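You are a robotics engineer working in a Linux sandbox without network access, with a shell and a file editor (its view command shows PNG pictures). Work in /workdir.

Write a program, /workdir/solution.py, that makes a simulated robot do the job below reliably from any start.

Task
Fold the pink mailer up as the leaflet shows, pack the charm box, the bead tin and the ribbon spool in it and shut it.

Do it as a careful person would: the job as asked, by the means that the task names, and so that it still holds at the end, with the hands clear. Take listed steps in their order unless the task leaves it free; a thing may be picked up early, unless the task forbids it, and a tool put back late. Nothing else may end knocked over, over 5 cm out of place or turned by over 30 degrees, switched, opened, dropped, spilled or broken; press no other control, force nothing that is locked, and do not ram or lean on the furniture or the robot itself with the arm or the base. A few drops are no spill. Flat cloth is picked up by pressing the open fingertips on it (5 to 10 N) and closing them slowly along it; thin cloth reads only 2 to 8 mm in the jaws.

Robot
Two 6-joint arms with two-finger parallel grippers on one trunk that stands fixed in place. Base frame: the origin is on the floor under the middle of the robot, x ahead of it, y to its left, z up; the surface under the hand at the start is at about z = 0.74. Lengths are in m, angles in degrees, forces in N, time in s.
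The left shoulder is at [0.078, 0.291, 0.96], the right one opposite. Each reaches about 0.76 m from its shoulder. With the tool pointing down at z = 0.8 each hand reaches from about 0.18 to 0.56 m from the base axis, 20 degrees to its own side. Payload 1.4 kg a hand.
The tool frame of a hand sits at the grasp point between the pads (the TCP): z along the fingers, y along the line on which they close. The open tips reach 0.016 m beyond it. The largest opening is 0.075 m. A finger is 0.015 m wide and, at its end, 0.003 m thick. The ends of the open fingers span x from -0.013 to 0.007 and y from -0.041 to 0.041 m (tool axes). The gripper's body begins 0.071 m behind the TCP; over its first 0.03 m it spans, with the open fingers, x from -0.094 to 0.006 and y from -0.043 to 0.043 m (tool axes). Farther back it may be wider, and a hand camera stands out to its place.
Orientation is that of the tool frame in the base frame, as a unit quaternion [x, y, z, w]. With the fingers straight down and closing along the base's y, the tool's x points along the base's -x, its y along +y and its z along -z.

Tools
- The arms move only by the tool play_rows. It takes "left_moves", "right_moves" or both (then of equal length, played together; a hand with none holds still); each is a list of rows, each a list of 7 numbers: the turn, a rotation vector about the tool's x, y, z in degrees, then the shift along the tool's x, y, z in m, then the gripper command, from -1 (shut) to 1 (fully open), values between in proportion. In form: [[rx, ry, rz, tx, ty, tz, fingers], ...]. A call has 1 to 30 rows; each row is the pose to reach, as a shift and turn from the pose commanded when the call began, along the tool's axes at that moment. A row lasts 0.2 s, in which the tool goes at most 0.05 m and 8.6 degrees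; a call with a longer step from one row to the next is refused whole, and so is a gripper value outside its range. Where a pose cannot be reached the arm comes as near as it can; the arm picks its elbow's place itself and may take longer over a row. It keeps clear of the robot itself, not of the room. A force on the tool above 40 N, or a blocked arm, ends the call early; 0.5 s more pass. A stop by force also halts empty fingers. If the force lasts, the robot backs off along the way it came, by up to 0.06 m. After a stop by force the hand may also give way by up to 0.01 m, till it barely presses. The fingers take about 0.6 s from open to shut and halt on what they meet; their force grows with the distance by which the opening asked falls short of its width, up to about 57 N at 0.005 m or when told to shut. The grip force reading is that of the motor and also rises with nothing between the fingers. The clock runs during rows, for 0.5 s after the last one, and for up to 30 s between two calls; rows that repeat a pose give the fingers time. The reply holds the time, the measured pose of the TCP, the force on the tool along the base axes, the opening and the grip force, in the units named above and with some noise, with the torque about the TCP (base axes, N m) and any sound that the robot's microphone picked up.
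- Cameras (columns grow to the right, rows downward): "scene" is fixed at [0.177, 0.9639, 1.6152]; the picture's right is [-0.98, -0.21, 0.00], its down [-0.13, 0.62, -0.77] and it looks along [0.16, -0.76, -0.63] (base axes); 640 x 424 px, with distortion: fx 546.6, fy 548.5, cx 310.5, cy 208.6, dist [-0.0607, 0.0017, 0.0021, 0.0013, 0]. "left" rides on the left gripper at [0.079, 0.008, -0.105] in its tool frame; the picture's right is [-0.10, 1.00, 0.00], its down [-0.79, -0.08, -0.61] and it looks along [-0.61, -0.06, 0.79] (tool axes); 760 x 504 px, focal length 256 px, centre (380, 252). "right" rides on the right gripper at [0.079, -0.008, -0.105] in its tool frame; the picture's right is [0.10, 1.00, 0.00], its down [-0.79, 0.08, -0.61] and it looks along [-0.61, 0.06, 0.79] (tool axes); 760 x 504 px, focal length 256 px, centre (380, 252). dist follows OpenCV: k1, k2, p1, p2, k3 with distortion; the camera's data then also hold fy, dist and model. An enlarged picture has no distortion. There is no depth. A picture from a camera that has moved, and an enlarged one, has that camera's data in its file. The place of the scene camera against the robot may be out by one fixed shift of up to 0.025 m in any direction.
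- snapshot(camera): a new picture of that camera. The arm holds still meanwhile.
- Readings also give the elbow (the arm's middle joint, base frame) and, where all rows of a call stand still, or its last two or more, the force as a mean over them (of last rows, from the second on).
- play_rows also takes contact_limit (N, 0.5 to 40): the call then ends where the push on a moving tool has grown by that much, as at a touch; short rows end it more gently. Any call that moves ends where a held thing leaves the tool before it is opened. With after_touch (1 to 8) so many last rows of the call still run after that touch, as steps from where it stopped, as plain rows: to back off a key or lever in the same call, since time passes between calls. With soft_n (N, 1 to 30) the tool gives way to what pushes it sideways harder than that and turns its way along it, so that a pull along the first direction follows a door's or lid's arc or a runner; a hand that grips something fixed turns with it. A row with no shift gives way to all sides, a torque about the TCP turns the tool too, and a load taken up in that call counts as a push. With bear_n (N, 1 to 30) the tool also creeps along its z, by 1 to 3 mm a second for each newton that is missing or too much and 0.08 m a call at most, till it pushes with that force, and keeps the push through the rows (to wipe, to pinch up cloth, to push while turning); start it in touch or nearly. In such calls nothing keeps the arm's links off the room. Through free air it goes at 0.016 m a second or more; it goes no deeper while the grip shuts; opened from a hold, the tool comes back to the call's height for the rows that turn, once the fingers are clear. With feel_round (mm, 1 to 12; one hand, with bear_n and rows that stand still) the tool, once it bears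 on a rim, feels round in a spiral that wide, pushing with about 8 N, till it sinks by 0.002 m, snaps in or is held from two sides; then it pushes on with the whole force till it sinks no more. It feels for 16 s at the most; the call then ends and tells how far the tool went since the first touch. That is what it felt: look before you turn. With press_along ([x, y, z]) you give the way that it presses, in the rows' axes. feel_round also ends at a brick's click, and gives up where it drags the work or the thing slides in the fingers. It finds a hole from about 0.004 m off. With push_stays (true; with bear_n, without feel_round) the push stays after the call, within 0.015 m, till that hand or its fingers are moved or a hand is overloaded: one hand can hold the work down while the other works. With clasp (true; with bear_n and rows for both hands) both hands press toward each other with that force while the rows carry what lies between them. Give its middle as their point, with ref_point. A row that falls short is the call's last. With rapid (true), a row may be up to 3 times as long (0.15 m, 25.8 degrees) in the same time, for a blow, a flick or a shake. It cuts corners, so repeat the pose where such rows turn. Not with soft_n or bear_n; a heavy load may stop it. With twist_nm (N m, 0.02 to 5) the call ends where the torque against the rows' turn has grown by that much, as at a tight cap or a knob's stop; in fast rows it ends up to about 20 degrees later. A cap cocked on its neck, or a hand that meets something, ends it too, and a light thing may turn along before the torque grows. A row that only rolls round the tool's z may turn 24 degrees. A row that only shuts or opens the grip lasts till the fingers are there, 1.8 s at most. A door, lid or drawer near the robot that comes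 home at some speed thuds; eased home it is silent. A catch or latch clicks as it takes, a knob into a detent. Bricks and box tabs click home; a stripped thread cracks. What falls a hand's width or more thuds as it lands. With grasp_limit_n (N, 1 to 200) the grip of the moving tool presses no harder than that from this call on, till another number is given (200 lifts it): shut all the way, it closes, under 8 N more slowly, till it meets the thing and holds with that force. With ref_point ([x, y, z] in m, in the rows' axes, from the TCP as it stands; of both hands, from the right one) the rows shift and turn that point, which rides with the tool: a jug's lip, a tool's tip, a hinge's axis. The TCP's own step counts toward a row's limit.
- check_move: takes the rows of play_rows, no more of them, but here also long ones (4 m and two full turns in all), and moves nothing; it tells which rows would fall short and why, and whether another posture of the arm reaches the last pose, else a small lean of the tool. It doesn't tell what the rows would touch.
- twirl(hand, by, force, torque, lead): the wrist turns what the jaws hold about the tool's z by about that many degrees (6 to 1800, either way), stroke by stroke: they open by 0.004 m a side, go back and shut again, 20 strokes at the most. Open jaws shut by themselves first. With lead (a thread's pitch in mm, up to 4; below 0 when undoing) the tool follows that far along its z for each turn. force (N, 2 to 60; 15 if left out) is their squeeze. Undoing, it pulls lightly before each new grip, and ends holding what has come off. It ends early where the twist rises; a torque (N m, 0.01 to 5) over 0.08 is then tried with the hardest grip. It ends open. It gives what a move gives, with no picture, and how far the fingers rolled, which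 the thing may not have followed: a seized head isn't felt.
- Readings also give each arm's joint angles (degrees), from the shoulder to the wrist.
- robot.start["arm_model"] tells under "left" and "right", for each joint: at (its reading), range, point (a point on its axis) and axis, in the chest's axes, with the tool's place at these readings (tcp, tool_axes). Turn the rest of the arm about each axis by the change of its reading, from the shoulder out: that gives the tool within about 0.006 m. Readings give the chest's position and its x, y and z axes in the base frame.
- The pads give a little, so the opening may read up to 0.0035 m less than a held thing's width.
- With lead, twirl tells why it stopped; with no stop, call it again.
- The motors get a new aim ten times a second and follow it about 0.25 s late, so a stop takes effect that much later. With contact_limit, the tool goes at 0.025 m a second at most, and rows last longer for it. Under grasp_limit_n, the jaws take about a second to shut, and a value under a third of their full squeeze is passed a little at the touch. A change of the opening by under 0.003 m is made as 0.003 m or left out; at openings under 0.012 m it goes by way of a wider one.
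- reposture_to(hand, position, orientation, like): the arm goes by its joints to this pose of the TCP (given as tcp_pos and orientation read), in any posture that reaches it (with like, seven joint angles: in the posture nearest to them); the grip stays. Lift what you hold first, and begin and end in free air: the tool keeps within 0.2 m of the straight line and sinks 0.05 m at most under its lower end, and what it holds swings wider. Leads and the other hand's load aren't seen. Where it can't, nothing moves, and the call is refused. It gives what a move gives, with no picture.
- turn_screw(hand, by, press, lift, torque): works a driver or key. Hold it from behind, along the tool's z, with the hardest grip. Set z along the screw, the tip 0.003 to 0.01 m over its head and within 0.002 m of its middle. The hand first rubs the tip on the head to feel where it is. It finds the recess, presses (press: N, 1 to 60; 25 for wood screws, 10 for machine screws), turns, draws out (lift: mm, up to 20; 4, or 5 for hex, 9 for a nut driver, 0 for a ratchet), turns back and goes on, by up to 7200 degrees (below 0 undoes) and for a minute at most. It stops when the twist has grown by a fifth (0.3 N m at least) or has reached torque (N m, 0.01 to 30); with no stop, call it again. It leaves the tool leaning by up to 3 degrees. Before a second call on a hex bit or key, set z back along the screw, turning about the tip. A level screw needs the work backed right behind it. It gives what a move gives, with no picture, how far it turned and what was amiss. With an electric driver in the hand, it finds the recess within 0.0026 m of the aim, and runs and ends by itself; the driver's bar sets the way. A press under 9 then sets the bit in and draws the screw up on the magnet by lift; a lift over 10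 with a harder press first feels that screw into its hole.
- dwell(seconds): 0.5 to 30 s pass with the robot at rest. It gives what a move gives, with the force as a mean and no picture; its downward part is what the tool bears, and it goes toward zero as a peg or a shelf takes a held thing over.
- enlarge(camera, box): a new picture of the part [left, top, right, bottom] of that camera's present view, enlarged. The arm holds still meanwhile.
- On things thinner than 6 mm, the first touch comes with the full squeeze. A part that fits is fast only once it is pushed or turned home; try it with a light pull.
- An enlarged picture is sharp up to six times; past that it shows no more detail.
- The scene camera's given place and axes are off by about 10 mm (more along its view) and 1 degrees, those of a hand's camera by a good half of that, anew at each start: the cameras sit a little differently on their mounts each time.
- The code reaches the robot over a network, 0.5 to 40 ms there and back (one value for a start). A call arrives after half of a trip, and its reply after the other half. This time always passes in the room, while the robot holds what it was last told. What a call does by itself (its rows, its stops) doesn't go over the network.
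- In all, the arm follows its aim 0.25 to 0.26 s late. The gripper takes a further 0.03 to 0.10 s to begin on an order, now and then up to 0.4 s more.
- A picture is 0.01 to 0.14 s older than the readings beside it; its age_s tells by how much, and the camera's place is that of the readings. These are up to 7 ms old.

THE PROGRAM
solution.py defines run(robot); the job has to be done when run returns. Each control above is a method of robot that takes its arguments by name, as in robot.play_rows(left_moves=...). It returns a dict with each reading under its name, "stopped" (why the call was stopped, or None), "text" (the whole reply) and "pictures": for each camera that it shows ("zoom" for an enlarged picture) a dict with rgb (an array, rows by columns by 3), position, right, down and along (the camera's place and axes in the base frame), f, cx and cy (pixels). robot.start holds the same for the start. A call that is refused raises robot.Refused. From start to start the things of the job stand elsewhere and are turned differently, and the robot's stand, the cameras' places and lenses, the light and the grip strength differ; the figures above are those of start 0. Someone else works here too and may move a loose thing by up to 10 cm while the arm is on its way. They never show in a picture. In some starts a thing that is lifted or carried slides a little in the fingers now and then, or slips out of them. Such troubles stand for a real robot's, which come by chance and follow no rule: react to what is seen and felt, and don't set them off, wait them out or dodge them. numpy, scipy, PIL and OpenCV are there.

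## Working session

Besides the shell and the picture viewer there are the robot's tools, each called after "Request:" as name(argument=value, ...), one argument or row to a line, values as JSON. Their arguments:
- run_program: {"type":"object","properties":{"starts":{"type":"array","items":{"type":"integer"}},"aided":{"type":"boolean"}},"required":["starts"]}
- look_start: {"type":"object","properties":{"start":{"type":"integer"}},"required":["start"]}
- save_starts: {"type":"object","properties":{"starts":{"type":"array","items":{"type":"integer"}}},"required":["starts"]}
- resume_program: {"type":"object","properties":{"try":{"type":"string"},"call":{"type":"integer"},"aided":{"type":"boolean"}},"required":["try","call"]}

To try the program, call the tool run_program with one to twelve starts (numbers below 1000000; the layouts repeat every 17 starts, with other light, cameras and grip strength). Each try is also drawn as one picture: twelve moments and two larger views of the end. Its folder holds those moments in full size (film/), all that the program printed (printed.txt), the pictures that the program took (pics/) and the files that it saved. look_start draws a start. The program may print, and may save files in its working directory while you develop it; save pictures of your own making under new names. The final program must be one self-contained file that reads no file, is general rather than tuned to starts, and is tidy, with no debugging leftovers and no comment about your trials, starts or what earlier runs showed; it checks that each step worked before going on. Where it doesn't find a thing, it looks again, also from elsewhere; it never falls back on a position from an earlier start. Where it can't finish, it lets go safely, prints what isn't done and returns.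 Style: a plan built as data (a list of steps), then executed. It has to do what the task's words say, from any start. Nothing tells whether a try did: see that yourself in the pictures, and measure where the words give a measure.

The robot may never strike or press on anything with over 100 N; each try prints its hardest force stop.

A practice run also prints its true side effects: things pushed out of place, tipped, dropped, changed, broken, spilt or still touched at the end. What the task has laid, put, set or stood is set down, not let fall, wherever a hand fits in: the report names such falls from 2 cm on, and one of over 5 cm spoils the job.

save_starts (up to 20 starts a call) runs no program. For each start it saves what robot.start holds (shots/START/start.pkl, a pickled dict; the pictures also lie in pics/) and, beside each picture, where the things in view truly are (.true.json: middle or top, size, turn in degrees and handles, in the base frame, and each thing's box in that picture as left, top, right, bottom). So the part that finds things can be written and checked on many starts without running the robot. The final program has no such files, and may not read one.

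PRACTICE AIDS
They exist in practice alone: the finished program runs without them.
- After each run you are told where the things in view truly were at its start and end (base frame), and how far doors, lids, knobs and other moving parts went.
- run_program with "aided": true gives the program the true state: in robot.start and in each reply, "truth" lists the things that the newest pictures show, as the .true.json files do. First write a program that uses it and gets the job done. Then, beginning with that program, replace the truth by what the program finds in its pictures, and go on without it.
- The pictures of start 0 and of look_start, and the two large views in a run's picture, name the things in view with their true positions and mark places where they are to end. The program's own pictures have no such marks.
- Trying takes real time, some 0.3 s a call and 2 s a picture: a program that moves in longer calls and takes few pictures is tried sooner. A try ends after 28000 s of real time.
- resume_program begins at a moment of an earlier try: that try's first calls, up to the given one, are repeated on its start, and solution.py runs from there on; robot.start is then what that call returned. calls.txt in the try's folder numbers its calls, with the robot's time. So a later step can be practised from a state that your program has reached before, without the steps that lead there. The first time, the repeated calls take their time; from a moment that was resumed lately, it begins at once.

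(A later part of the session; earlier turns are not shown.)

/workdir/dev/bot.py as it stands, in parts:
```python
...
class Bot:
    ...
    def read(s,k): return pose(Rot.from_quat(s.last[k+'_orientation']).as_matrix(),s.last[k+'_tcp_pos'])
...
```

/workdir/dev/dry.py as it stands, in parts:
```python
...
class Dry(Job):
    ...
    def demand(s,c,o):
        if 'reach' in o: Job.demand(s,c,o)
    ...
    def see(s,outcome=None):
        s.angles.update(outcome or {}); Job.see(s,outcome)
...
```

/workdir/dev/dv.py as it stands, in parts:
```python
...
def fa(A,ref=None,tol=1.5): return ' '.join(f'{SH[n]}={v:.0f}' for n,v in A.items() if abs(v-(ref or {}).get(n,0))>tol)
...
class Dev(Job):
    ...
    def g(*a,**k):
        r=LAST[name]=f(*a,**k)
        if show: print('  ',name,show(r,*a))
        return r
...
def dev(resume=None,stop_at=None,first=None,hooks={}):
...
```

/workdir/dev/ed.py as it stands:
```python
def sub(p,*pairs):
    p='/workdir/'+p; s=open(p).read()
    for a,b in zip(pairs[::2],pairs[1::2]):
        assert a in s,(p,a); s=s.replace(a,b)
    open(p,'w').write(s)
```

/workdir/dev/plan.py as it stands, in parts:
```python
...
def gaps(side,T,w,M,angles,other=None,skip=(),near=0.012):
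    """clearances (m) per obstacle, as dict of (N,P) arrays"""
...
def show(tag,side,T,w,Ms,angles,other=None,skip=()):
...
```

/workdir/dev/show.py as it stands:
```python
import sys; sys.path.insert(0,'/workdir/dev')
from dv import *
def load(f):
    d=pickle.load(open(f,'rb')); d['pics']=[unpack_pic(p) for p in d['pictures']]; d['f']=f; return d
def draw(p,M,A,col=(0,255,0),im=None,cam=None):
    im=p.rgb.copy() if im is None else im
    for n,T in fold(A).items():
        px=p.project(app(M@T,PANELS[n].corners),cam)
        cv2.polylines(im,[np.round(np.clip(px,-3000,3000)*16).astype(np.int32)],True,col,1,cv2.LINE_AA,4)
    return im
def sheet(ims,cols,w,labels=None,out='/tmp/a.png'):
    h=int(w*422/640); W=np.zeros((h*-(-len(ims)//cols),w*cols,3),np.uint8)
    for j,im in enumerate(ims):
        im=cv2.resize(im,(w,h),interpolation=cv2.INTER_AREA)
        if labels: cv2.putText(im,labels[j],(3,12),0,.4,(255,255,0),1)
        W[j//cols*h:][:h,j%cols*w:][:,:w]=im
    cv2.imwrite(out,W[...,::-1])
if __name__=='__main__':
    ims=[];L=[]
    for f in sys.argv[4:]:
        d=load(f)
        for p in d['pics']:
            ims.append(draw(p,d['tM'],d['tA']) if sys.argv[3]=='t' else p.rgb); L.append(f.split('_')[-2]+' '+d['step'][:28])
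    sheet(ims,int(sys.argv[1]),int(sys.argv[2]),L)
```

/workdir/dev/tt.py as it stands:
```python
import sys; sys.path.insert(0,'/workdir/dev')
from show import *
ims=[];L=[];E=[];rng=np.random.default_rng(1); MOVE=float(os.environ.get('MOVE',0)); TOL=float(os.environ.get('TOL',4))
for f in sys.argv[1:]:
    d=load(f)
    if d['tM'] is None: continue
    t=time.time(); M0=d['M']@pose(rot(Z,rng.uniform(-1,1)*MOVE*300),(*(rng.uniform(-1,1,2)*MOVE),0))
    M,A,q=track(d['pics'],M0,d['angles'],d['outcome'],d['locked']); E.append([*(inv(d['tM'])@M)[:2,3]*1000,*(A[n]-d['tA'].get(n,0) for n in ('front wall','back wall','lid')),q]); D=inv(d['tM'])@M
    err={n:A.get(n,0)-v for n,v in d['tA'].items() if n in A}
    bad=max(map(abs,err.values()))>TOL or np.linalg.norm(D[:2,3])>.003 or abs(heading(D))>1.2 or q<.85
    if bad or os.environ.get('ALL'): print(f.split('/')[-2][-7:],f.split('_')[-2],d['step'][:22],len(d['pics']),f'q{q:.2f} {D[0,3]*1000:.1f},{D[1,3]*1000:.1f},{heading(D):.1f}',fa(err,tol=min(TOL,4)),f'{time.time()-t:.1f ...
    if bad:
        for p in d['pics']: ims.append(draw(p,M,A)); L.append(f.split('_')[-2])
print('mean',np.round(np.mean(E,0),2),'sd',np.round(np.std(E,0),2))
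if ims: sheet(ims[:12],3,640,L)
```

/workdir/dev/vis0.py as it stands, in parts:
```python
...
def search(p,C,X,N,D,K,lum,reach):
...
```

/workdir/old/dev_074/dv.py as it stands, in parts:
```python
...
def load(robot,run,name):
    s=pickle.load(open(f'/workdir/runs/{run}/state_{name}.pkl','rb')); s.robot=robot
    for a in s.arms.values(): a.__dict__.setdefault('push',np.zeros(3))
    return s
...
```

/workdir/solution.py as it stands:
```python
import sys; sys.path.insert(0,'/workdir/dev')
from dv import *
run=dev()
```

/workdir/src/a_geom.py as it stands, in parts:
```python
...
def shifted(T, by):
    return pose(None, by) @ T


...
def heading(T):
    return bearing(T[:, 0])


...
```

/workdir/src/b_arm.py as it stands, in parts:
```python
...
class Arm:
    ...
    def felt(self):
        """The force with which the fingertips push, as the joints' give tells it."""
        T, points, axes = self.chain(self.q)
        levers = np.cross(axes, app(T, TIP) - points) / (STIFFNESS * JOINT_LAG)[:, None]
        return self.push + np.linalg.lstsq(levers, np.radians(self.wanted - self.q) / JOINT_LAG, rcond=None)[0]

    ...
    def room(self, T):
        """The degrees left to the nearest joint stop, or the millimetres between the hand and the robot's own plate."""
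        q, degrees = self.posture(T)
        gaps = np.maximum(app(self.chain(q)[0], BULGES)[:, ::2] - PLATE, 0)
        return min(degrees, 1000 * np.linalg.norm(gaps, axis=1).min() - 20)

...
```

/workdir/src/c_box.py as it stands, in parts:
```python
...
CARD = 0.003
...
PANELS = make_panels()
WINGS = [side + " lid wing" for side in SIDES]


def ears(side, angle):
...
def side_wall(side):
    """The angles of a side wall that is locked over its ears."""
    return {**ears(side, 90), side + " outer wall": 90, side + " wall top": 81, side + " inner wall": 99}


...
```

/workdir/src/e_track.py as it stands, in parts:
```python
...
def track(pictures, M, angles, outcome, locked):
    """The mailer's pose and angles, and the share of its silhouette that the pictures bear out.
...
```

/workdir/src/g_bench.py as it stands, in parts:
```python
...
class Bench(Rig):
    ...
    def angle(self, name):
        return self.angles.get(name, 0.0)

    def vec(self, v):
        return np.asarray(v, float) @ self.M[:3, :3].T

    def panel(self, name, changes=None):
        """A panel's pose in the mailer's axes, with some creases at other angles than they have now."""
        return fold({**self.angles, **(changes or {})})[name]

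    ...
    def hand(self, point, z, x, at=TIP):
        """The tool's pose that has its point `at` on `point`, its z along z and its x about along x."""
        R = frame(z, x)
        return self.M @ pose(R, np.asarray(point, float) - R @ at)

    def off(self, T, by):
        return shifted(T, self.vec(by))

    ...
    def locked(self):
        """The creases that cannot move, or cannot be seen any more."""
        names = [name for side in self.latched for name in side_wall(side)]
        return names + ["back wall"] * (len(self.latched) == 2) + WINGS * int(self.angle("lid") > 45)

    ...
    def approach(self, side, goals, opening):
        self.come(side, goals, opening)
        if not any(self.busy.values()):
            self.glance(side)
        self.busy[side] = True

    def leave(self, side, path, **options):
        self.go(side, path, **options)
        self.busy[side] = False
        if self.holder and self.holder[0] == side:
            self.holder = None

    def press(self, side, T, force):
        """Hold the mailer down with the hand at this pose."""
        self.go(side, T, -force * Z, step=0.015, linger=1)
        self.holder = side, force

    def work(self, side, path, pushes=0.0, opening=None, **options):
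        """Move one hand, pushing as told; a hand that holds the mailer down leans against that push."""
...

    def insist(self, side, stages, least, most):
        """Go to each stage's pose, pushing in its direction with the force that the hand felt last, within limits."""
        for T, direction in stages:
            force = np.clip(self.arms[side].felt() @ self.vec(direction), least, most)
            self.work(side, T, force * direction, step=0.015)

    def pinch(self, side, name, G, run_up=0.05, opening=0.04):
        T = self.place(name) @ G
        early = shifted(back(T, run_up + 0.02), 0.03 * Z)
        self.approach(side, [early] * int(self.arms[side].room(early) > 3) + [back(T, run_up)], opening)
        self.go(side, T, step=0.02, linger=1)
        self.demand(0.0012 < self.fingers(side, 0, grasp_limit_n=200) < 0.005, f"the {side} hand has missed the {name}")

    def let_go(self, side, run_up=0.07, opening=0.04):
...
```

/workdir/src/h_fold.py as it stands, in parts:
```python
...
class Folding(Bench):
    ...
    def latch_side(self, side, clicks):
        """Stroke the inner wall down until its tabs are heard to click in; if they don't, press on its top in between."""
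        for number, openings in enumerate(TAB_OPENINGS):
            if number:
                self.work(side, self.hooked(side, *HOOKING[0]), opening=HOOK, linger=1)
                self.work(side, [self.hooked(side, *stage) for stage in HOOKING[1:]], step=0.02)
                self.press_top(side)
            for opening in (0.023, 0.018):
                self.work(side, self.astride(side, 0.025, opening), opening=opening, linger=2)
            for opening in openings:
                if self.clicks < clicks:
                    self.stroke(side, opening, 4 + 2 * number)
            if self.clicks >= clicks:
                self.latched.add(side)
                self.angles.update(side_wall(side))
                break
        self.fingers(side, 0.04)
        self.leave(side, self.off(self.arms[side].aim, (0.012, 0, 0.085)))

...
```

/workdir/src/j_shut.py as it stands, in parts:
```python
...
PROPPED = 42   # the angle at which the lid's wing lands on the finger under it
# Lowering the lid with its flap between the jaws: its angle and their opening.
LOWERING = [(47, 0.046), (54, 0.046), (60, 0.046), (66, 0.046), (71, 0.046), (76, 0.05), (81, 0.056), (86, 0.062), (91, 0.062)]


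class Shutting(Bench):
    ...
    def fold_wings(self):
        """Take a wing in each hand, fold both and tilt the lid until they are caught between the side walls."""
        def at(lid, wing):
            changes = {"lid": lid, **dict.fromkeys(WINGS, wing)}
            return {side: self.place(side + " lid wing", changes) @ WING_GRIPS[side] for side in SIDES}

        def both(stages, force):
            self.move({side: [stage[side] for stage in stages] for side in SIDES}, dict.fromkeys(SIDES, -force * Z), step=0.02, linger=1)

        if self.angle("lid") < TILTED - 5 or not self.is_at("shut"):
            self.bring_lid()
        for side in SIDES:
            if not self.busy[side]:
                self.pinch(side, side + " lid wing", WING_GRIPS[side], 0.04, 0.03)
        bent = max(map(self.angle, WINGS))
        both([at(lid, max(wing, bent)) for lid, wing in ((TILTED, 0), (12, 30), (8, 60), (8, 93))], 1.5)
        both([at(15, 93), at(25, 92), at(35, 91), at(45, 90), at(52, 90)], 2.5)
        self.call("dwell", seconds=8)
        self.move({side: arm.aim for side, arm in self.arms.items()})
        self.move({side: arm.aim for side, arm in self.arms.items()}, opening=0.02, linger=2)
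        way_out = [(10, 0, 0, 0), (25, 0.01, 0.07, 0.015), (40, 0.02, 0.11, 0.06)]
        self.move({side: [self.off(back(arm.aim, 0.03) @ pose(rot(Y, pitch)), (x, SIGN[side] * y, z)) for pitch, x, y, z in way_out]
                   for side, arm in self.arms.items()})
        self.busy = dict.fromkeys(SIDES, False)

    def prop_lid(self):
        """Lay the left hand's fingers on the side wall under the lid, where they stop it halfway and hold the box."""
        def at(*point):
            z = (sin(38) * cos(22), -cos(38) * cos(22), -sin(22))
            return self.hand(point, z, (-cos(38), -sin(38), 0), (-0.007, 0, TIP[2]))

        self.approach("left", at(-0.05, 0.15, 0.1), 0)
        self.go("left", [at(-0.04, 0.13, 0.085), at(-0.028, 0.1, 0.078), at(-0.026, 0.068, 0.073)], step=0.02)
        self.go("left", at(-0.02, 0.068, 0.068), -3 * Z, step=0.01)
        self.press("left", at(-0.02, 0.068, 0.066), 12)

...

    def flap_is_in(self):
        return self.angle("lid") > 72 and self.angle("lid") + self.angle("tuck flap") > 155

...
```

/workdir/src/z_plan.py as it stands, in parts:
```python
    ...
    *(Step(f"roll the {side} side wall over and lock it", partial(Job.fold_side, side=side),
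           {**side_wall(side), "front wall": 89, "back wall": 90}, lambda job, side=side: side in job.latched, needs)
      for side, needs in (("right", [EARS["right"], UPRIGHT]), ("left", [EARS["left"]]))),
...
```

View /tmp/a.png

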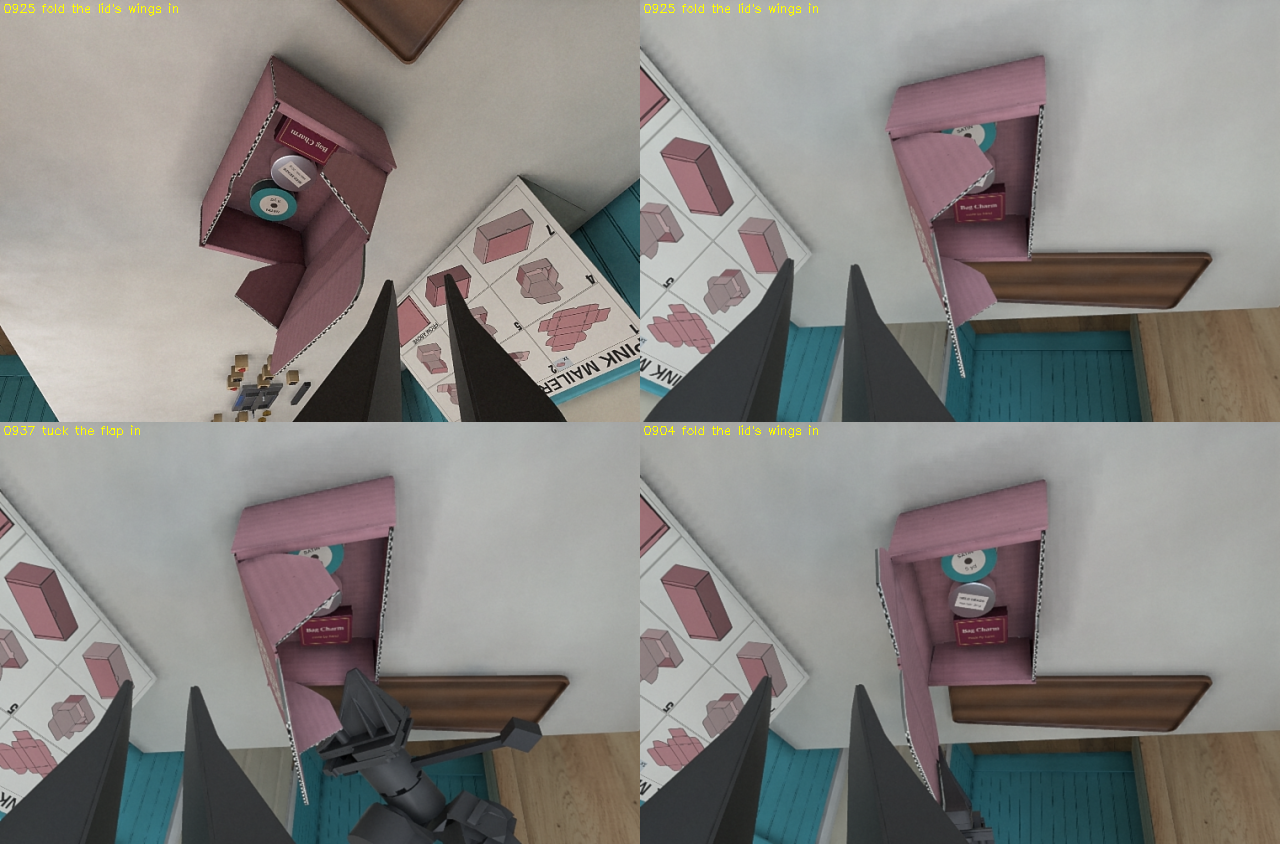

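```bash
cd /workdir; export OMP_NUM_THREADS=1; cat dev/dry.py; cat dev/rep.py; for r in runs/094_*; do python3 - <<E
import sys,glob,pickle; sys.path.insert(0,'/workdir/dev')
from dv import *
import dv,__main__; __main__.Dev=Dev
fs=sorted(glob.glob('$r/state_*.pkl'))
for f in fs:
    s=pickle.load(open(f,'rb'))
    if 'wings in' in s.step: print(f[5:],fa({k:s.angles[k] for k in ('back wall','front wall','lid')}),'true',fa({k:s.tA[k] for k in ('back wall','front wall','lid')})); break
E
done
```

```text
import sys; sys.path.insert(0,'/workdir/dev')
from dv import *
import plan,json
class Fake:
    class Refused(Exception): pass
class Dry(Job):
    n=0; rows=0
    def __init__(s,k):
        r=Fake(); r.start=pickle.load(open(f'/workdir/shots/{k}/start.pkl','rb')); Job.__init__(s,r); s.k=k; s.T={}
        for f in glob.glob(f'/workdir/shots/{k}/pics/*.true.json'):
            d=json.load(open(f)); s.T.update({t['name']:t for t in (d if isinstance(d,list) else d['things'])})
        s.items={n:pose(rot(Z,s.T[n]['yaw']+90),np.array(s.T[n]['centre'])-.0085*Z) for n in ITEMS}; s.msgs=[]; s.outcome={}
    def survey(s): s.survey0(); s.sure=True
    def survey0(s):
        m=s.T['pink mailer']; s.move({side: s.arms[side].swing([PARKED[side]]) for side in SIDES})
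        s.M=on_table(*m['centre'][:2],m['yaw']+90)
        if os.environ.get('CAL'):
            F=[sorted(glob.glob(r+'/state_*.pkl'))[2] for r in sorted(glob.glob('/workdir/runs/093*'))]; o=pickle.load(open(F[(s.k+int(os.environ['CAL']))%len(F)],'rb'))
            for k in SIDES: s.arms[k].calibrate(o.arms[k].values)
            s.M=centre_between(s.arms.values(),s.M)
        s.tray=true_tray(s.T); s.edge=app(s.M,np.c_[OUTLINE,0*OUTLINE[:,0]])[:,0].min()
        if VERB: print({k:fm(s.station(k)) for k in STATIONS},fm(s.tray))
    def demand(s,c,o):
        if 'reach' in o: Job.demand(s,c,o)
    def look(s,*a): pass
    def glance(s,*a): pass
    def estimate(s,p,o): s.angles.update(o); s.sure=True
    def spot(s,p,name,around,reach):
        P=s.items[name]; s.forget(name)
        if s.inside(P): s.stowed[name]=app(inv(s.M),P[:3,3])
        else: s.places[name]=P
        return P
    def holds(s): return s.load is not None
    def latch_side(s,side,c): s.clicks=c; Job.latch_side(s,side,c)
    def set_down(s,T,h): n=s.load[0]; Job.set_down(s,T,h); s.items[n]=pose(rot(Z,bearing(np.cross(T[:3,1],Z))),app(T,TIP)-.007*Z)
    def note_command(s,arm,part,stopped): Job.note_command(s,arm,part,stopped); arm.q=arm.wanted
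    def perform(s,step):
        s.tries[step.what]+=1; s.attempt=s.tries[step.what]
        try: step.action(s); s.see(step.outcome)
        except Trouble as t: s.msgs.append(f'TROUBLE {step.what} {t} {[x.lineno for x in traceback.extract_tb(t.__traceback__)][1:3]}'); raise
    def see(s,outcome=None):
        s.angles.update(outcome or {}); Job.see(s,outcome)
    def call(s,name,**kw):
        s.n+=1
        if name=='play_rows':
            L={k:np.array([a.command@nudge(np.r_[r[:3],np.array(r[3:6])*1000]) for r in kw[k+'_moves']]) for k,a in s.arms.items()}; s.rows+=len(L['left']); worst={}
            def note(n,d,f,lim,i):
                if d.min()<worst.get(n,(lim,))[0]: worst[n]=(d.min(),f[d.argmin()],i)
            for k in SIDES:
                if np.abs(L[k]-s.arms[k].command).max()<1e-6 and not caller().startswith('bring_lid'): continue
                M=s.M if s.M is not None else on_table(5,5,0)
                g,far,room,q=plan.gaps(k,inv(M)@L[k],s.arms[k].opening,M,s.angles)
                for i in range(len(room)):
                    note('plate'+k[0],g['plate'][i],far,.008,i); note('room'+k[0],room[i:i+1]/1000,[0],.002,i)
                    if not s.busy[k] or caller().startswith(('pack','take','set_down','bear','put_in')):
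                        for n in (PANELS if not s.busy[k] else ['lid','tuck flap','left lid wing','right lid wing','left outer wall','right inner wall','left inner wall','back wall','front wall']): note(k[0]+'-'+SH.get(n,n),g[n][i],far,.008,i)
            for i in range(len(L['left'])):
                if np.linalg.norm(L['left'][i,:3,3]-L['right'][i,:3,3])<.38:
                    g,far,_,_=plan.gaps('left',L['left'][i:i+1],s.arms['left'].opening,np.eye(4),{},('right',L['right'][i],s.arms['right'].opening),skip=PANELS); note('hands',g['other'][0],far,-.002,i)
            if worst: s.msgs.append(f'{caller()}{"" if caller()!="see" else "("+str(list(s.tries)[-1][:18])+")"} '+' '.join(f'{n}:{d*1000:.0f}@{f*1000:.0f}r{i}/{len(L["left"])}' for n,(d,f,i) in worst.items()))
        return {'text':'','stopped':None}
PLAN[0]=PLAN[0]._replace(action=Dry.survey)
import dv; dv.Picture.card; dv.in_place=lambda *a:True; dv.find_item=lambda *a:None
def one(k):
    import io,contextlib
    s=Dry(k)
    try:
        with contextlib.redirect_stdout(sys.stdout if VERB else io.StringIO()): 
            k0=0
            if os.environ.get('FROM'):
                s.survey(); s.M=s.station("pack" if "wings" in os.environ["FROM"] else "left side"); s.latched=set(SIDES); s.tries['x']=1
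                while os.environ['FROM'] not in PLAN[k0].what: s.angles.update(PLAN[k0].outcome); k0+=1
                s.see()
            work_through(s,PLAN[k0:])
    except Trouble: pass
    return k,s.msgs,s.n,s.rows,{a[:12]:b for a,b in s.tries.items() if b>1}
VERB=len(sys.argv)==2
if __name__=='__main__':
    from multiprocessing import Pool
    ks=[int(a) for a in sys.argv[1:]] or range(17)
    if VERB:
        k,m,n,r,t=one(ks[0]); print('\n'.join(m)); print(n,r,t)
    else:
        import re,collections; agg=collections.OrderedDict()
        for k,m,n,r,t in Pool(2).map(one,ks):
            for l in m:
                if l.startswith('TROUBLE'): print(k,l); continue
                w=l.split(') ') if l.startswith('see(') else l.split(' ',1)
                for it in w[1].split(): a,b=it.split(':'); agg.setdefault((w[0],a),{}); d=agg[w[0],a]; d[k]=min(d.get(k,99),int(b.split('@')[0]))
        for (a,b),d in agg.items(): print(a,b,(f'all {min(d.values())}..{max(d.values())}' if len(d)>9 else ' '.join(f'{k}:{v}' for k,v in d.items())))
"""dry replay of one step from recorded states: rep.py 'step words' runs..."""
import sys; sys.path.insert(0,'/workdir/dev')
A=sys.argv[1:]; sys.argv=['dry.py']
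from dry import *
def steps(P):
    for p in P: yield p; yield from steps(p.needs)
for r in A[1:]:
    for f in sorted(glob.glob(f'/workdir/runs/{r}/state_*.pkl')):
        s=pickle.load(open(f,'rb'))
        if A[0] in s.step and not s.tries[s.step]:
            s.__class__=Dry; s.robot=Fake(); s.msgs=[]; s.doubted=None; s.rows=0
            try: s.perform(next(p for p in steps(PLAN) if p.what==s.step))
            except Trouble: pass
            print(r,fm(s.M),' | '.join(s.msgs))
094_start19/state_0921.pkl BW=88 FW=91 LID=-18 true BW=89 FW=89 LID=-20
094_start20/state_0867.pkl BW=86 FW=92 LID=-15 true BW=89 FW=89 LID=-19
094_start22/state_0829.pkl BW=86 FW=92 LID=-16 true BW=89 FW=89 LID=-20
094_start23/state_0857.pkl BW=86 FW=91 LID=-15 true BW=89 FW=89 LID=-19
094_start25/state_0824.pkl BW=87 FW=92 LID=-17 true BW=89 FW=89 LID=-20
094_start26/state_0829.pkl BW=87 FW=91 LID=-18 true BW=89 FW=89 LID=-21
094_start27/state_0790.pkl BW=87 FW=92 LID=-16 true BW=89 FW=89 LID=-18
094_start29/state_0774.pkl BW=90 FW=91 LID=-22 true BW=89 FW=89 LID=-21
094_start30/state_0786.pkl BW=88 FW=91 LID=-18 true BW=89 FW=89 LID=-20
094_start32/state_0978.pkl BW=86 FW=93 LID=-16 true BW=89 FW=89 LID=-19
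```

```bash
cd /workdir; export OMP_NUM_THREADS=1; cat > /tmp/t1.py <<'E'
import sys; sys.path.insert(0,'/workdir/dev')
from plan import *
import dv,__main__; __main__.Dev=Dev
S=[pickle.load(open(glob.glob(f'/workdir/runs/094_start{k}*/state_{n:04d}.pkl')[0],'rb')) for k,n in((19,979),(20,925),(22,887),(23,915),(25,882),(26,887))]
for s in S: s.angles['back wall']=91
def on_flap(s,lid,flap,pitch,v=0,opening=0.066,place=0.038,lean=0):
    P=s.panel("tuck flap",{"lid":lid,"tuck flap":flap})
    return s.hand(app(P,(place,0,-CARD/2))+v*Y,(cos(pitch)*cos(lean),sin(lean),-sin(pitch)*cos(lean)),-Y,(0,opening/2,TIP[2]))
def prop(s,u):
    z=(sin(38)*cos(22),-cos(38)*cos(22),-sin(22))
    return s.hand((u,0.068,0.066),z,(-cos(38),-sin(38),0),(-0.007,0,TIP[2]))
for lean in (0,15):
  for v in (0,.035):
    for lid,flap in((17,-12),(28,-5),(40,0),(40,50),(40,100)):
        o=f'lean {lean} v {v} lid {lid} flap {flap}: '
        for pitch in (55,62,70,78,86): o+=f' p{pitch}:{min(s.arms["right"].room(on_flap(s,lid,flap,pitch,v,lean=lean)) for s in S):.0f}'
        s=S[0]; g,far,_,_=gaps('right',(inv(s.M)@on_flap(s,lid,flap,75,v,lean=lean))[None],.066,s.M,{},('left',inv(s.M)@prop(s,-.012),0),skip=PANELS)
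        print(o,'hands',round(g['other'].min()*1000))
for u in (0,-.012,-.03,-.045):
    s=S[0]
    for lid in (28,36,44,52): show(f'u{u*1000:.0f} l{lid}','left',inv(s.M)@prop(s,u),0,[s.M],{**s.angles,'lid':lid,'tuck flap':0,**dict.fromkeys(WINGS,85)},skip=[n for n in PANELS if 'wall' in n or 'ear' in n])
E
python3 /tmp/t1.py
```

```text
lean 0 v 0 lid 17 flap -12:  p55:33 p62:22 p70:6 p78:-90 p86:-90 hands 101
lean 0 v 0 lid 28 flap -5:  p55:37 p62:27 p70:15 p78:0 p86:-90 hands 91
lean 0 v 0 lid 40 flap 0:  p55:41 p62:33 p70:23 p78:12 p86:-2 hands 82
lean 0 v 0 lid 40 flap 50:  p55:47 p62:39 p70:30 p78:20 p86:9 hands 60
lean 0 v 0 lid 40 flap 100:  p55:53 p62:45 p70:35 p78:25 p86:14 hands 31
lean 0 v 0.035 lid 17 flap -12:  p55:27 p62:13 p70:-90 p78:-90 p86:-90 hands 74
lean 0 v 0.035 lid 28 flap -5:  p55:31 p62:21 p70:7 p78:-90 p86:-90 hands 62
lean 0 v 0.035 lid 40 flap 0:  p55:36 p62:27 p70:17 p78:4 p86:-90 hands 54
lean 0 v 0.035 lid 40 flap 50:  p55:42 p62:34 p70:25 p78:14 p86:1 hands 43
lean 0 v 0.035 lid 40 flap 100:  p55:48 p62:40 p70:30 p78:19 p86:6 hands 21
lean 15 v 0 lid 17 flap -12:  p55:50 p62:39 p70:27 p78:12 p86:-90 hands 129
lean 15 v 0 lid 28 flap -5:  p55:53 p62:44 p70:33 p78:21 p86:7 hands 115
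lean 15 v 0 lid 40 flap 0:  p55:54 p62:49 p70:39 p78:29 p86:18 hands 100
lean 15 v 0 lid 40 flap 50:  p55:47 p62:54 p70:46 p78:36 p86:26 hands 78
lean 15 v 0 lid 40 flap 100:  p55:46 p62:53 p70:52 p78:41 p86:31 hands 58
lean 15 v 0.035 lid 17 flap -12:  p55:47 p62:36 p70:22 p78:1 p86:-90 hands 102
lean 15 v 0.035 lid 28 flap -5:  p55:51 p62:41 p70:29 p78:17 p86:-2 hands 89
lean 15 v 0.035 lid 40 flap 0:  p55:55 p62:47 p70:36 p78:26 p86:14 hands 70
lean 15 v 0.035 lid 40 flap 50:  p55:55 p62:53 p70:44 p78:34 p86:23 hands 49
lean 15 v 0.035 lid 40 flap 100:  p55:53 p62:59 p70:49 p78:38 p86:28 hands 32
u0 l28   z[0.57 -0.73 -0.37] x[-0.79 -0.62 0] room [39] q [49 118 -49 -35 -73] LLW:-1@29
u0 l36   z[0.57 -0.73 -0.37] x[-0.79 -0.62 0] room [39] q [49 118 -49 -35 -73] LLW:-1@23
u0 l44   z[0.57 -0.73 -0.37] x[-0.79 -0.62 0] room [39] q [49 118 -49 -35 -73] LLW:-1@23
u0 l52   z[0.57 -0.73 -0.37] x[-0.79 -0.62 0] room [39] q [49 118 -49 -35 -73] LLW:-1@27
u-12 l28 z[0.57 -0.73 -0.37] x[-0.79 -0.62 0] room [36] q [48 121 -52 -35 -74] LLW:3@32
u-12 l36 z[0.57 -0.73 -0.37] x[-0.79 -0.62 0] room [36] q [48 121 -52 -35 -74] LLW:-1@29
u-12 l44 z[0.57 -0.73 -0.37] x[-0.79 -0.62 0] room [36] q [48 121 -52 -35 -74] LLW:-1@24
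u-12 l52 z[0.57 -0.73 -0.37] x[-0.79 -0.62 0] room [36] q [48 121 -52 -35 -74] LLW:-1@23
u-30 l28 z[0.57 -0.73 -0.37] x[-0.79 -0.62 0] room [33] q [46 126 -55 -34 -74] LLW:14@32
u-30 l36 z[0.57 -0.73 -0.37] x[-0.79 -0.62 0] room [33] q [46 126 -55 -34 -74] LLW:6@32
u-30 l44 z[0.57 -0.73 -0.37] x[-0.79 -0.62 0] room [33] q [46 126 -55 -34 -74] LLW:2@24
u-30 l52 z[0.57 -0.73 -0.37] x[-0.79 -0.62 0] room [33] q [46 126 -55 -34 -74] LLW:-1@24
u-45 l28 z[0.57 -0.73 -0.37] x[-0.79 -0.62 0] room [30] q [45 129 -58 -34 -74] 
u-45 l36 z[0.57 -0.73 -0.37] x[-0.79 -0.62 0] room [30] q [45 129 -58 -34 -74] 
u-45 l44 z[0.57 -0.73 -0.37] x[-0.79 -0.62 0] room [30] q [45 129 -58 -34 -74] LLW:7@32
u-45 l52 z[0.57 -0.73 -0.37] x[-0.79 -0.62 0] room [30] q [45 129 -58 -34 -74] LLW:1@24
```

```bash
cd /workdir; export OMP_NUM_THREADS=1; cat > /tmp/t2.py <<'E'
import sys; sys.path.insert(0,'/workdir/dev'); sys.argv=['tt.py']
from show import *
from multiprocessing import Pool
def one(f):
    d=load(f)
    if 'back wall' not in d['locked'] or d['tM'] is None: return None
    out=[]
    for lock in (0,1,2):
        A=dict(d['angles']); O=dict(d['outcome']); L=list(d['locked'])
        if lock: A['back wall']=90; O.pop('back wall',0)
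        if lock==2: A['front wall']=90; O.pop('front wall',0); L.append('front wall')
        M,B,q=track(d['pics'],d['M'],A,O,L); D=inv(d['tM'])@M
        out.append((D[0,3]*1000,D[1,3]*1000,heading(D),B['back wall']+B['lid']-d['tA']['back wall']-d['tA']['lid'],q))
    return d['step'][:16],out
F=[f for k in (19,20,22,25,27) for f in sorted(glob.glob(f'/workdir/runs/094_start{k}*/data_0*_box.pkl')) if int(f[-12:-8])>600]
R=[r for r in Pool(2).map(one,F) if r]
for st in sorted({r[0] for r in R}):
    A=np.array([r[1] for r in R if r[0]==st]); print(st,len(A)); 
    for k in range(3): print('   ',A[:,k].mean(0).round(2),A[:,k].std(0).round(2))
E
time python3 /tmp/t2.py
```

```text
bring the box be 5
    [-2.97 0.44 -0.06 0.21 0.97] [0.65 0.7 0.11 0.26 0.02]
    [-1.73 0.37 0.05 -0.88 0.97] [0.66 0.73 0.12 0.16 0.01]
    [-1.69 0.38 0.05 -0.86 0.98] [0.66 0.73 0.13 0.19 0.01]
bring the box to 5
    [-2.32 -0.64 0.24 0.64 0.96] [0.75 0.82 0.2 0.41 0.01]
    [-1.64 -0.47 0.09 -0.84 0.97] [0.7 0.81 0.15 0.24 0.01]
    [-1.53 -0.44 0.06 -0.78 0.97] [0.61 0.8 0.18 0.2 0.01]
fold the lid's w 18
    [-2.54 0.14 0.19 1.6 0.95] [1.28 1.62 0.34 1.16 0.03]
    [-1.92 0.1 0.13 0.08 0.96] [0.82 1.65 0.27 0.65 0.03]
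    [-1.68 0.17 0.1 0.21 0.95] [0.83 1.63 0.28 0.68 0.03]
pack the bead ti 13
    [-1.73 -1.49 0.16 0.71 0.96] [0.78 0.89 0.21 0.54 0.01]
    [-1.17 -1.33 0.18 -0.03 0.97] [0.7 0.87 0.16 1.14 0.01]
    [-1.15 -1.31 0.17 -0 0.97] [0.62 0.89 0.16 1.11 0.01]
pack the charm b 13
    [-1.82 -1.5 0.14 0.66 0.96] [0.82 0.9 0.19 0.57 0.01]
    [-1.3 -1.36 0.16 -0.11 0.97] [0.81 0.92 0.14 1.1 0.01]
    [-1.27 -1.35 0.13 -0.07 0.97] [0.69 0.91 0.15 1.05 0.01]
pack the ribbon  10
    [-2 -1.82 0.11 0.74 0.96] [0.93 1.14 0.26 0.46 0.01]
    [-1.43 -1.64 0.19 0.01 0.97] [0.81 1.17 0.11 1.23 0.01]
    [-1.36 -1.63 0.16 0.06 0.97] [0.7 1.17 0.12 1.21 0.01]
roll the left si 4
    [-1.61 0.55 0.04 1.34 0.85] [0.74 0.51 0.09 0.9 0.02]
    [-1.04 0.59 0.04 -0.34 0.85] [0.74 0.36 0.12 0.68 0.03]
    [-0.8 0.7 -0.05 -0.3 0.85] [1.03 0.57 0.25 0.37 0.04]
tuck the flap in 14
    [-3.45 2.29 0.3 2.43 0.9] [2.16 1.09 0.36 1.57 0.06]
    [-1.92 2.37 0.25 1.19 0.93] [0.84 1.1 0.18 1.09 0.07]
    [-1.83 2.41 0.32 1.26 0.93] [0.88 1.05 0.25 1.02 0.08]
real	0m38.434s
user	1m10.866s
sys	0m0.384s
```

```bash
cd /workdir; export OMP_NUM_THREADS=1; cp -r src old/src_094; cat dev/ed.py; python3 - <<'E'
import sys; sys.path.insert(0,'/workdir/dev')
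from ed import sub
sub('src/g_bench.py','''        return names + ["back wall"] * (len(self.latched) == 2) + WINGS''','''        return names + END_WALLS * (len(self.latched) == 2) + WINGS''')
sub('src/g_bench.py','''    def insist(self, side, stages, least, most):
        """Go to each stage's pose, pushing in its direction with the force that the hand felt last, within limits."""
        for T, direction in stages:
            force = np.clip(self.arms[side].felt() @ self.vec(direction), least, most)
            self.work(side, T, force * direction, step=0.015)
''','''    def insist(self, side, stages, least, most):
        """Go to each stage's pose, pushing in its direction as hard as it takes, within limits.
        Returns by how much the fingertips stay short of the last one."""
        arm = self.arms[side]
        for T, direction in stages:
            for _ in range(3):
                force = np.clip(arm.felt() @ self.vec(direction), least, most)
                self.work(side, T, force * direction, step=0.015)
                short = (app(T, TIP) - app(arm.pose, TIP)) @ self.vec(direction)
                if short < 0.005 or force == most:
                    break
        return short
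''')
sub('src/c_box.py','''WINGS = [side + " lid wing" for side in SIDES]
''','''WINGS = [side + " lid wing" for side in SIDES]
END_WALLS = ["front wall", "back wall"]
''')
sub('src/h_fold.py','''                self.angles.update(side_wall(side))
''','''                self.angles.update(side_wall(side), **dict.fromkeys(END_WALLS, 90))
''')
sub('src/z_plan.py','''           {**side_wall(side), "front wall": 89, "back wall": 90}, lambda''','''           side_wall(side), lambda''')
s=open('src/j_shut.py').read()
a=s.index('    def prop_lid'); b=s.index('    def flap_is_in')
s=s[:a]+'''    def prop_lid(self, angle):
        """Lay the left hand's fingers on the side wall, where they hold the box and stop the lid at this angle."""
        def at(behind, *point):
            z = (sin(38) * cos(22), -cos(38) * cos(22), -sin(22))
            return self.hand((-0.02 - 0.0014 * (angle - PROPPED) - behind, *point), z, (-cos(38), -sin(38), 0), (-0.007, 0, TIP[2]))

        self.approach("left", at(0.03, 0.15, 0.1), 0)
        self.go("left", [at(0.02, 0.13, 0.085), at(0.008, 0.1, 0.078), at(0.006, 0.068, 0.073)], step=0.02)
        self.go("left", at(0, 0.068, 0.068), -3 * Z, step=0.01)
        self.press("left", at(0, 0.068, 0.066), 18)

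    def over_lid(self, point, pitch, at=TIP):
        """The right hand's pose with its jaws along the box's x. It works near the left wall, by which the box is held."""
        return self.hand(np.add(point, 0.03 * Y), (cos(pitch), 0.2, -sin(pitch)), -Y, at)

    def on_flap(self, lid, flap, place, pitch, opening=SPAN):
        """The pose with the nearer fingertip on the flap's outer face, and the direction that bends the flap."""
        P = self.panel("tuck flap", {"lid": lid, "tuck flap": flap})
        return self.over_lid(app(P, (place, 0, -CARD / 2)), pitch, (0, opening / 2, TIP[2])), P[:3, 2]

    def on_both(self, lid, opening):
        """The pose with one fingertip on the lid and the other on the bent flap, but never below the front wall's top."""
        far = app(self.panel("lid", {"lid": lid}), (0.071, 0, -CARD / 2))
        tilt = min(lid - 28, np.degrees(np.arcsin(np.clip((far[2] - 0.068) / opening, 0, 1))))
        return self.over_lid(far, 90 - tilt, (0, -opening / 2, TIP[2])), -Z

    def bend_flap(self, propped):
        """Push the lid on to its prop by the foot of the flap, then bend the flap down and close the jaws over both."""
        lid, bent = self.angle("lid"), self.angle("tuck flap")
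        first = self.on_flap(lid - 12, bent, 0.028, 68)[0]
        self.approach("right", [self.off(first, (-0.03, -0.15, 0.04)), self.off(first, 0.035 * Z)], SPAN)
        self.work("right", [self.on_flap(lid - 10, bent, 0.026, 70)[0], self.on_flap(lid - 3, bent, 0.024, 73)[0]], step=0.02)
        self.insist("right", [self.on_flap(a, bent + 5, 0.024, 77) for a in np.linspace(lid + 2, propped, 3)], 1, 4.5)
        T, inward = self.on_flap(propped, bent + 8, 0.038, 78)
        self.work("right", T, inward, step=0.015)
        flaps = [flap for flap in (20, 35, 50, 65, 80, 92, 102) if flap > bent + 12]
        short = self.insist("right", [self.on_flap(propped, flap, 0.039, 80) for flap in flaps], 3, 8)
        self.demand(short < 0.012, "the tuck flap has not given way")
        for flap, opening, force in ((108, 0.058, 4), (114, 0.05, 3)):
            self.work("right", self.on_flap(propped - 1, flap, 0.04, 80, opening)[0], (force, 0, -3), opening, step=0.015)
        self.work("right", self.on_both(propped - 1, FOLDED)[0], -3 * Z, FOLDED, step=0.015, linger=2)

    def tuck(self):
        """Bend the tuck flap down over the propped lid, keep it bent between the jaws, and lower it into the box."""
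        propped = max(PROPPED, self.angle("lid") + 9)
        self.prop_lid(propped)
        self.see()
        self.bend_flap(propped)
        prop = self.arms["left"].pose
        self.leave("left", [prop, self.off(prop, (-0.012, 0.03, 0.012)), self.off(prop, (-0.03, 0.09, 0.04))], step=0.015)
        for lid, opening in LOWERING:
            if lid > propped:
                self.arms["right"].opening = opening
                self.insist("right", [self.on_both(lid, opening)], 2, 9 if lid < 85 else 12)
        T = self.on_both(*LOWERING[-1])[0]
        self.work("right", T, -11 * Z, linger=3)
        self.leave("right", [T, shifted(T, 0.055 * Z)])

'''+s[b:]
s=s.replace('''# Lowering the lid with its flap between the jaws: its angle and their opening.
LOWERING = [(47, 0.046), (54, 0.046), (60, 0.046), (66, 0.046), (71, 0.046), (76, 0.05), (81, 0.056), (86, 0.062), (91, 0.062)]
''','''SPAN, FOLDED = 0.066, 0.041   # the jaws' opening as they bend the flap, and as they hold it bent against the lid
# Lowering the lid with its flap between the jaws: its angle and their opening.
LOWERING = [(47, FOLDED), (54, FOLDED), (60, FOLDED), (66, FOLDED), (71, 0.044), (76, 0.05), (81, 0.056), (86, 0.062), (91, 0.062)]
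''').replace('at(45, 90), at(52, 90)]','at(45, 90), at(54, 90)]')
open('src/j_shut.py','w').write(s)
E
sed -i 's/    def insist_dummy//' dev/dry.py; FROM=wings CAL=1 timeout 500 python3 dev/dry.py
```

```text
def sub(p,*pairs):
    p='/workdir/'+p; s=open(p).read()
    for a,b in zip(pairs[::2],pairs[1::2]):
        assert a in s,(p,a); s=s.replace(a,b)
    open(p,'w').write(s)
0 TROUBLE tuck the flap in the right hand cannot reach [0.556 -0.085 1.005] [106, 89]
1 TROUBLE fold the lid's wings in the left hand cannot reach [0.549 0.019 0.889] [44, 28]
2 TROUBLE fold the lid's wings in the left hand cannot reach [0.427 0.09 0.909] [44, 25]
3 TROUBLE fold the lid's wings in the left hand cannot reach [0.549 0.019 0.889] [44, 28]
4 TROUBLE fold the lid's wings in the left hand cannot reach [0.537 -0.02 0.889] [44, 28]
5 TROUBLE fold the lid's wings in the left hand cannot reach [0.549 0.019 0.889] [44, 28]
6 TROUBLE fold the lid's wings in the left hand cannot reach [0.427 0.09 0.909] [44, 25]
7 TROUBLE fold the lid's wings in the left hand cannot reach [0.406 0.074 0.939] [44, 25]
8 TROUBLE fold the lid's wings in the left hand cannot reach [0.535 0.015 0.889] [49, 41]
9 TROUBLE fold the lid's wings in the left hand cannot reach [0.549 0.019 0.889] [44, 28]
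10 TROUBLE fold the lid's wings in the left hand cannot reach [0.427 0.09 0.909] [44, 25]
11 TROUBLE fold the lid's wings in the left hand cannot reach [0.549 0.019 0.889] [44, 28]
12 TROUBLE fold the lid's wings in the left hand cannot reach [0.549 0.019 0.889] [44, 28]
13 TROUBLE fold the lid's wings in the left hand cannot reach [0.549 0.019 0.889] [44, 28]
14 TROUBLE fold the lid's wings in the left hand cannot reach [0.427 0.09 0.909] [44, 25]
15 TROUBLE fold the lid's wings in the left hand cannot reach [0.392 0.03 0.96] [44, 25]
16 TROUBLE fold the lid's wings in the left hand cannot reach [0.535 0.015 0.889] [49, 41]
set_down:175 l-FW all -1..7
put_in:162 l-RIW all -1..7
set_down:174 l-RIW all 0..7
set_down:175 l-RIW all -1..6
bring_lid:25 rooml all -6..2
bring_lid:28 rooml 0:-30 8:-30 16:-30
bring_lid:29 rooml 0:-20 8:-30 16:-30
bring_lid:30 rooml 0:-20 8:-30 16:-30
bring_lid:31 rooml 0:-20 8:-30 16:-30
bring_lid:31 r-ROW 0:7 8:7 16:7
bring_lid:31 r-RWT 0:6 8:6 16:6
bring_lid:31 r-RIW 0:7 8:7 16:7
bring_lid:32 rooml 0:-20 8:-30 16:-30
both:41 rooml 0:-20
put_in:161 l-RIW 1:3 3:6 9:1 13:5
put_in:163 l-RIW 1:0 3:8 5:1 9:3 11:0 13:7
set_down:173 l-RIW 1:-1 2:3 3:5 5:1 9:3 10:3 11:0 13:4
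set_down:175 l-LID 2:7 6:4 10:7 14:4
set_down:175 l-BW 2:8 6:3 10:8 14:4
pack:112 l-LLW 3:5 11:8
take:136 l-LLW 3:6 11:5
put_in:162 l-LIW 4:5 12:1
put_in:163 l-LIW 4:5
set_down:173 l-LIW 4:3 12:8
set_down:174 l-LIW 4:5 12:7
set_down:175 l-LIW 4:3 12:6
set_down:177 l-LIW 4:5
put_in:161 rooml 4:-1
take:137 l-LLW 11:6
put_in:161 l-LIW 12:6
put_in:162 l-LOW 12:8
put_in:165 rooml 15:1
```

```bash
cd /workdir; export OMP_NUM_THREADS=1; python3 - <<'E'
import sys; sys.path.insert(0,'/workdir/dev')
from ed import sub
sub('src/z_plan.py','''           side_wall(side), lambda''','''           {**side_wall(side), **dict.fromkeys(END_WALLS, 90)}, lambda''')
E
FROM=wings CAL=1 timeout 500 python3 dev/dry.py | grep -vE '^(set_down|put_in|take|pack)'
```

```text
bring_lid:31 r-ROW 0:7 3:7 8:7 11:7 16:7
bring_lid:31 r-RWT 0:6 3:7 8:6 11:7 16:6
bring_lid:31 r-RIW 0:7 8:7 16:7
bend_flap:89 roomr 0:1 1:1 5:2 8:1 9:1 13:2 16:1
bear:149 l-LLW 9:3
```

```bash
cd /workdir; export OMP_NUM_THREADS=1; python3 - <<'E'
import sys; sys.path.insert(0,'/workdir/dev')
from ed import sub
sub('src/j_shut.py','bent, 0.028, 68)','bent, 0.028, 63)','bent, 0.026, 70)','bent, 0.026, 68)')
E
FROM=wings CAL=1 timeout 500 python3 dev/dry.py | grep -vE '^(set_down|put_in|take|pack|bring_lid|bear)'
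cat > rs.sh <<'E'
#!/bin/bash
# rs.sh run 'step words' [stop_at] : writes a stub that resumes at the first try of that step
python3 - "$@" <<'P'
import sys,glob,re
r,w=sys.argv[1:3]; stop=sys.argv[3] if len(sys.argv)>3 else None
n=[int(re.search(r'call (\d+)',l).group(1)) for l in open(glob.glob(f'/workdir/runs/{r}*/log.txt')[0]) if l.startswith('== ') and w in l][0]
print(r,n)
open('/workdir/solution.py','w').write(f"import sys; sys.path.insert(0,'/workdir/dev')\nfrom dv import *\nrun=dev(resume=({r!r},{n}),stop_at={stop!r},first=patch)\n")
P
E
chmod +x rs.sh
cat >> dev/dv.py <<'E'
def patch(s):
    if len(s.latched)==2:
        s.angles['lid']+=s.angles['back wall']-90; s.angles.update(dict.fromkeys(END_WALLS,90))
E
./rs.sh 094_start20 "wings in"; for k in 22 23 25 26 27 29 30 32; do grep -m1 "== fold the lid's wings in" runs/094_start$k*/log.txt; done
```

```text
094_start20 867
== fold the lid's wings in #1 call 829 t=775
== fold the lid's wings in #1 call 857 t=818
== fold the lid's wings in #1 call 824 t=760
== fold the lid's wings in #1 call 829 t=765
== fold the lid's wings in #1 call 790 t=732
== fold the lid's wings in #1 call 774 t=736
== fold the lid's wings in #1 call 786 t=756
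== fold the lid's wings in #1 call 978 t=930
```

Request:
resume_program(
  try="094_start20",
  call=867,
  aided=true,
)

```text
start 20: the program ran to its end; ended at 908 s after 134 calls; force stops 0; side effects: none; picture: runs/095_start20/film.png
truly, at the start (base frame, m): pink mailer middle [0.344, -0.135, 0.741], turned -83.0 degrees; charm box middle [0.335, 0.172, 0.752], turned -99.0 degrees; pink mailer inside top [0.348, -0.134, 0.743], turned -83.0 degrees; bead tin middle [0.422, 0.152, 0.752], turned -113.0 degrees; ribbon spool middle [0.51, 0.132, 0.752], turned -88.0 degrees; order tray middle [0.422, 0.152, 0.744], turned -103.0 degrees; pink mailer right outer wall middle [0.36, -0.259, 0.741], turned to -0.0 degrees (shut 90.0, open 0.0); pink mailer back wall middle [0.434, -0.124, 0.741], turned to -0.0 degrees (shut 90.0, open 0.0); pink mailer front wall middle [0.255, -0.146, 0.741], turned to 0.0 degrees (shut 90.0, open 0.0); pink mailer right back ear middle [0.447, -0.239, 0.741], turned to 0.0 degrees (shut 90.0, open 0.0); pink mailer right wall top middle [0.364, -0.293, 0.741], turned to 0.0 degrees (shut 90.0, open 0.0); pink mailer right front ear middle [0.27, -0.261, 0.741], turned to -0.0 degrees (shut 90.0, open 0.0); pink mailer left inner wall middle [0.321, 0.058, 0.741], turned to 0.0 degrees (shut 90.0, open 0.0); pink mailer right inner wall middle [0.368, -0.327, 0.741], turned to 0.0 degrees (shut 90.0, open 0.0); pink mailer left wall top middle [0.325, 0.024, 0.741], turned to 0.0 degrees (shut 90.0, open 0.0); pink mailer left outer wall middle [0.329, -0.011, 0.741], turned to -0.0 degrees (shut 90.0, open 0.0)
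truly, at the end (base frame, m): pink mailer middle [0.482, -0.087, 0.741], turned -102.0 degrees; pink mailer left wall top middle [0.501, 0.001, 0.804], turned to 93.8 degrees (shut 90.0, open 0.0); pink mailer right wall top middle [0.464, -0.176, 0.805], turned to 81.2 degrees (shut 90.0, open 0.0); pink mailer left lid wing middle [0.5, -0.007, 0.779], turned to 89.0 degrees (shut 90.0, open 0.0); pink mailer left outer wall middle [0.501, 0.004, 0.773], turned to 89.6 degrees (shut 90.0, open 0.0); pink mailer left inner wall middle [0.5, -0.003, 0.773], turned to 85.5 degrees (shut 90.0, open 0.0); pink mailer right lid wing middle [0.466, -0.168, 0.779], turned to 89.0 degrees (shut 90.0, open 0.0); pink mailer right outer wall middle [0.463, -0.179, 0.773], turned to 89.6 degrees (shut 90.0, open 0.0); pink mailer right inner wall middle [0.464, -0.172, 0.775], turned to 98.0 degrees (shut 90.0, open 0.0); pink mailer lid middle [0.482, -0.087, 0.802], turned to 91.1 degrees (shut 90.0, open 0.0); order tray middle [0.422, 0.152, 0.744], turned -103.0 degrees; pink mailer front wall middle [0.424, -0.075, 0.773], turned to 89.2 degrees (shut 90.0, open 0.0); pink mailer tuck flap middle [0.427, -0.076, 0.772], turned to 88.5 degrees (shut 90.0, open 0.0); pink mailer back wall middle [0.539, -0.099, 0.773], turned to 91.2 degrees (shut 90.0, open 0.0); letter v block middle [0.575, -0.585, 0.756], turned -89.0 degrees; mailer leaflet middle [0.848, -0.207, 0.873], turned -93.0 degrees
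truly, parts that move: pink mailer right outer wall turns from 90 (shut) to 0 (open) degrees: -0 at the start, -0 to 90.7 on the way, 89.6 at the end; pink mailer back wall turns from 90 (shut) to 0 (open) degrees: -0 at the start, -0 to 143.4 on the way, 91.2 at the end; pink mailer front wall turns from 90 (shut) to 0 (open) degrees: 0 at the start, -0.2 to 146.5 on the way, 89.2 at the end; pink mailer right back ear turns from 90 (shut) to 0 (open) degrees: 0 at the start, -16.1 to 170 on the way, 89.5 at the end; pink mailer right wall top turns from 90 (shut) to 0 (open) degrees: 0 at the start, 0 to 98.8 on the way, 81.2 at the end; pink mailer right front ear turns from 90 (shut) to 0 (open) degrees: -0 at the start, -23.6 to 172 on the way, 89.5 at the end; pink mailer left inner wall turns from 90 (shut) to 0 (open) degrees: 0 at the start, 0 to 108.9 on the way, 85.5 at the end; pink mailer right inner wall turns from 90 (shut) to 0 (open) degrees: 0 at the start, 0 to 109.8 on the way, 98 at the end
The mailer is folded, packed and shut.
```

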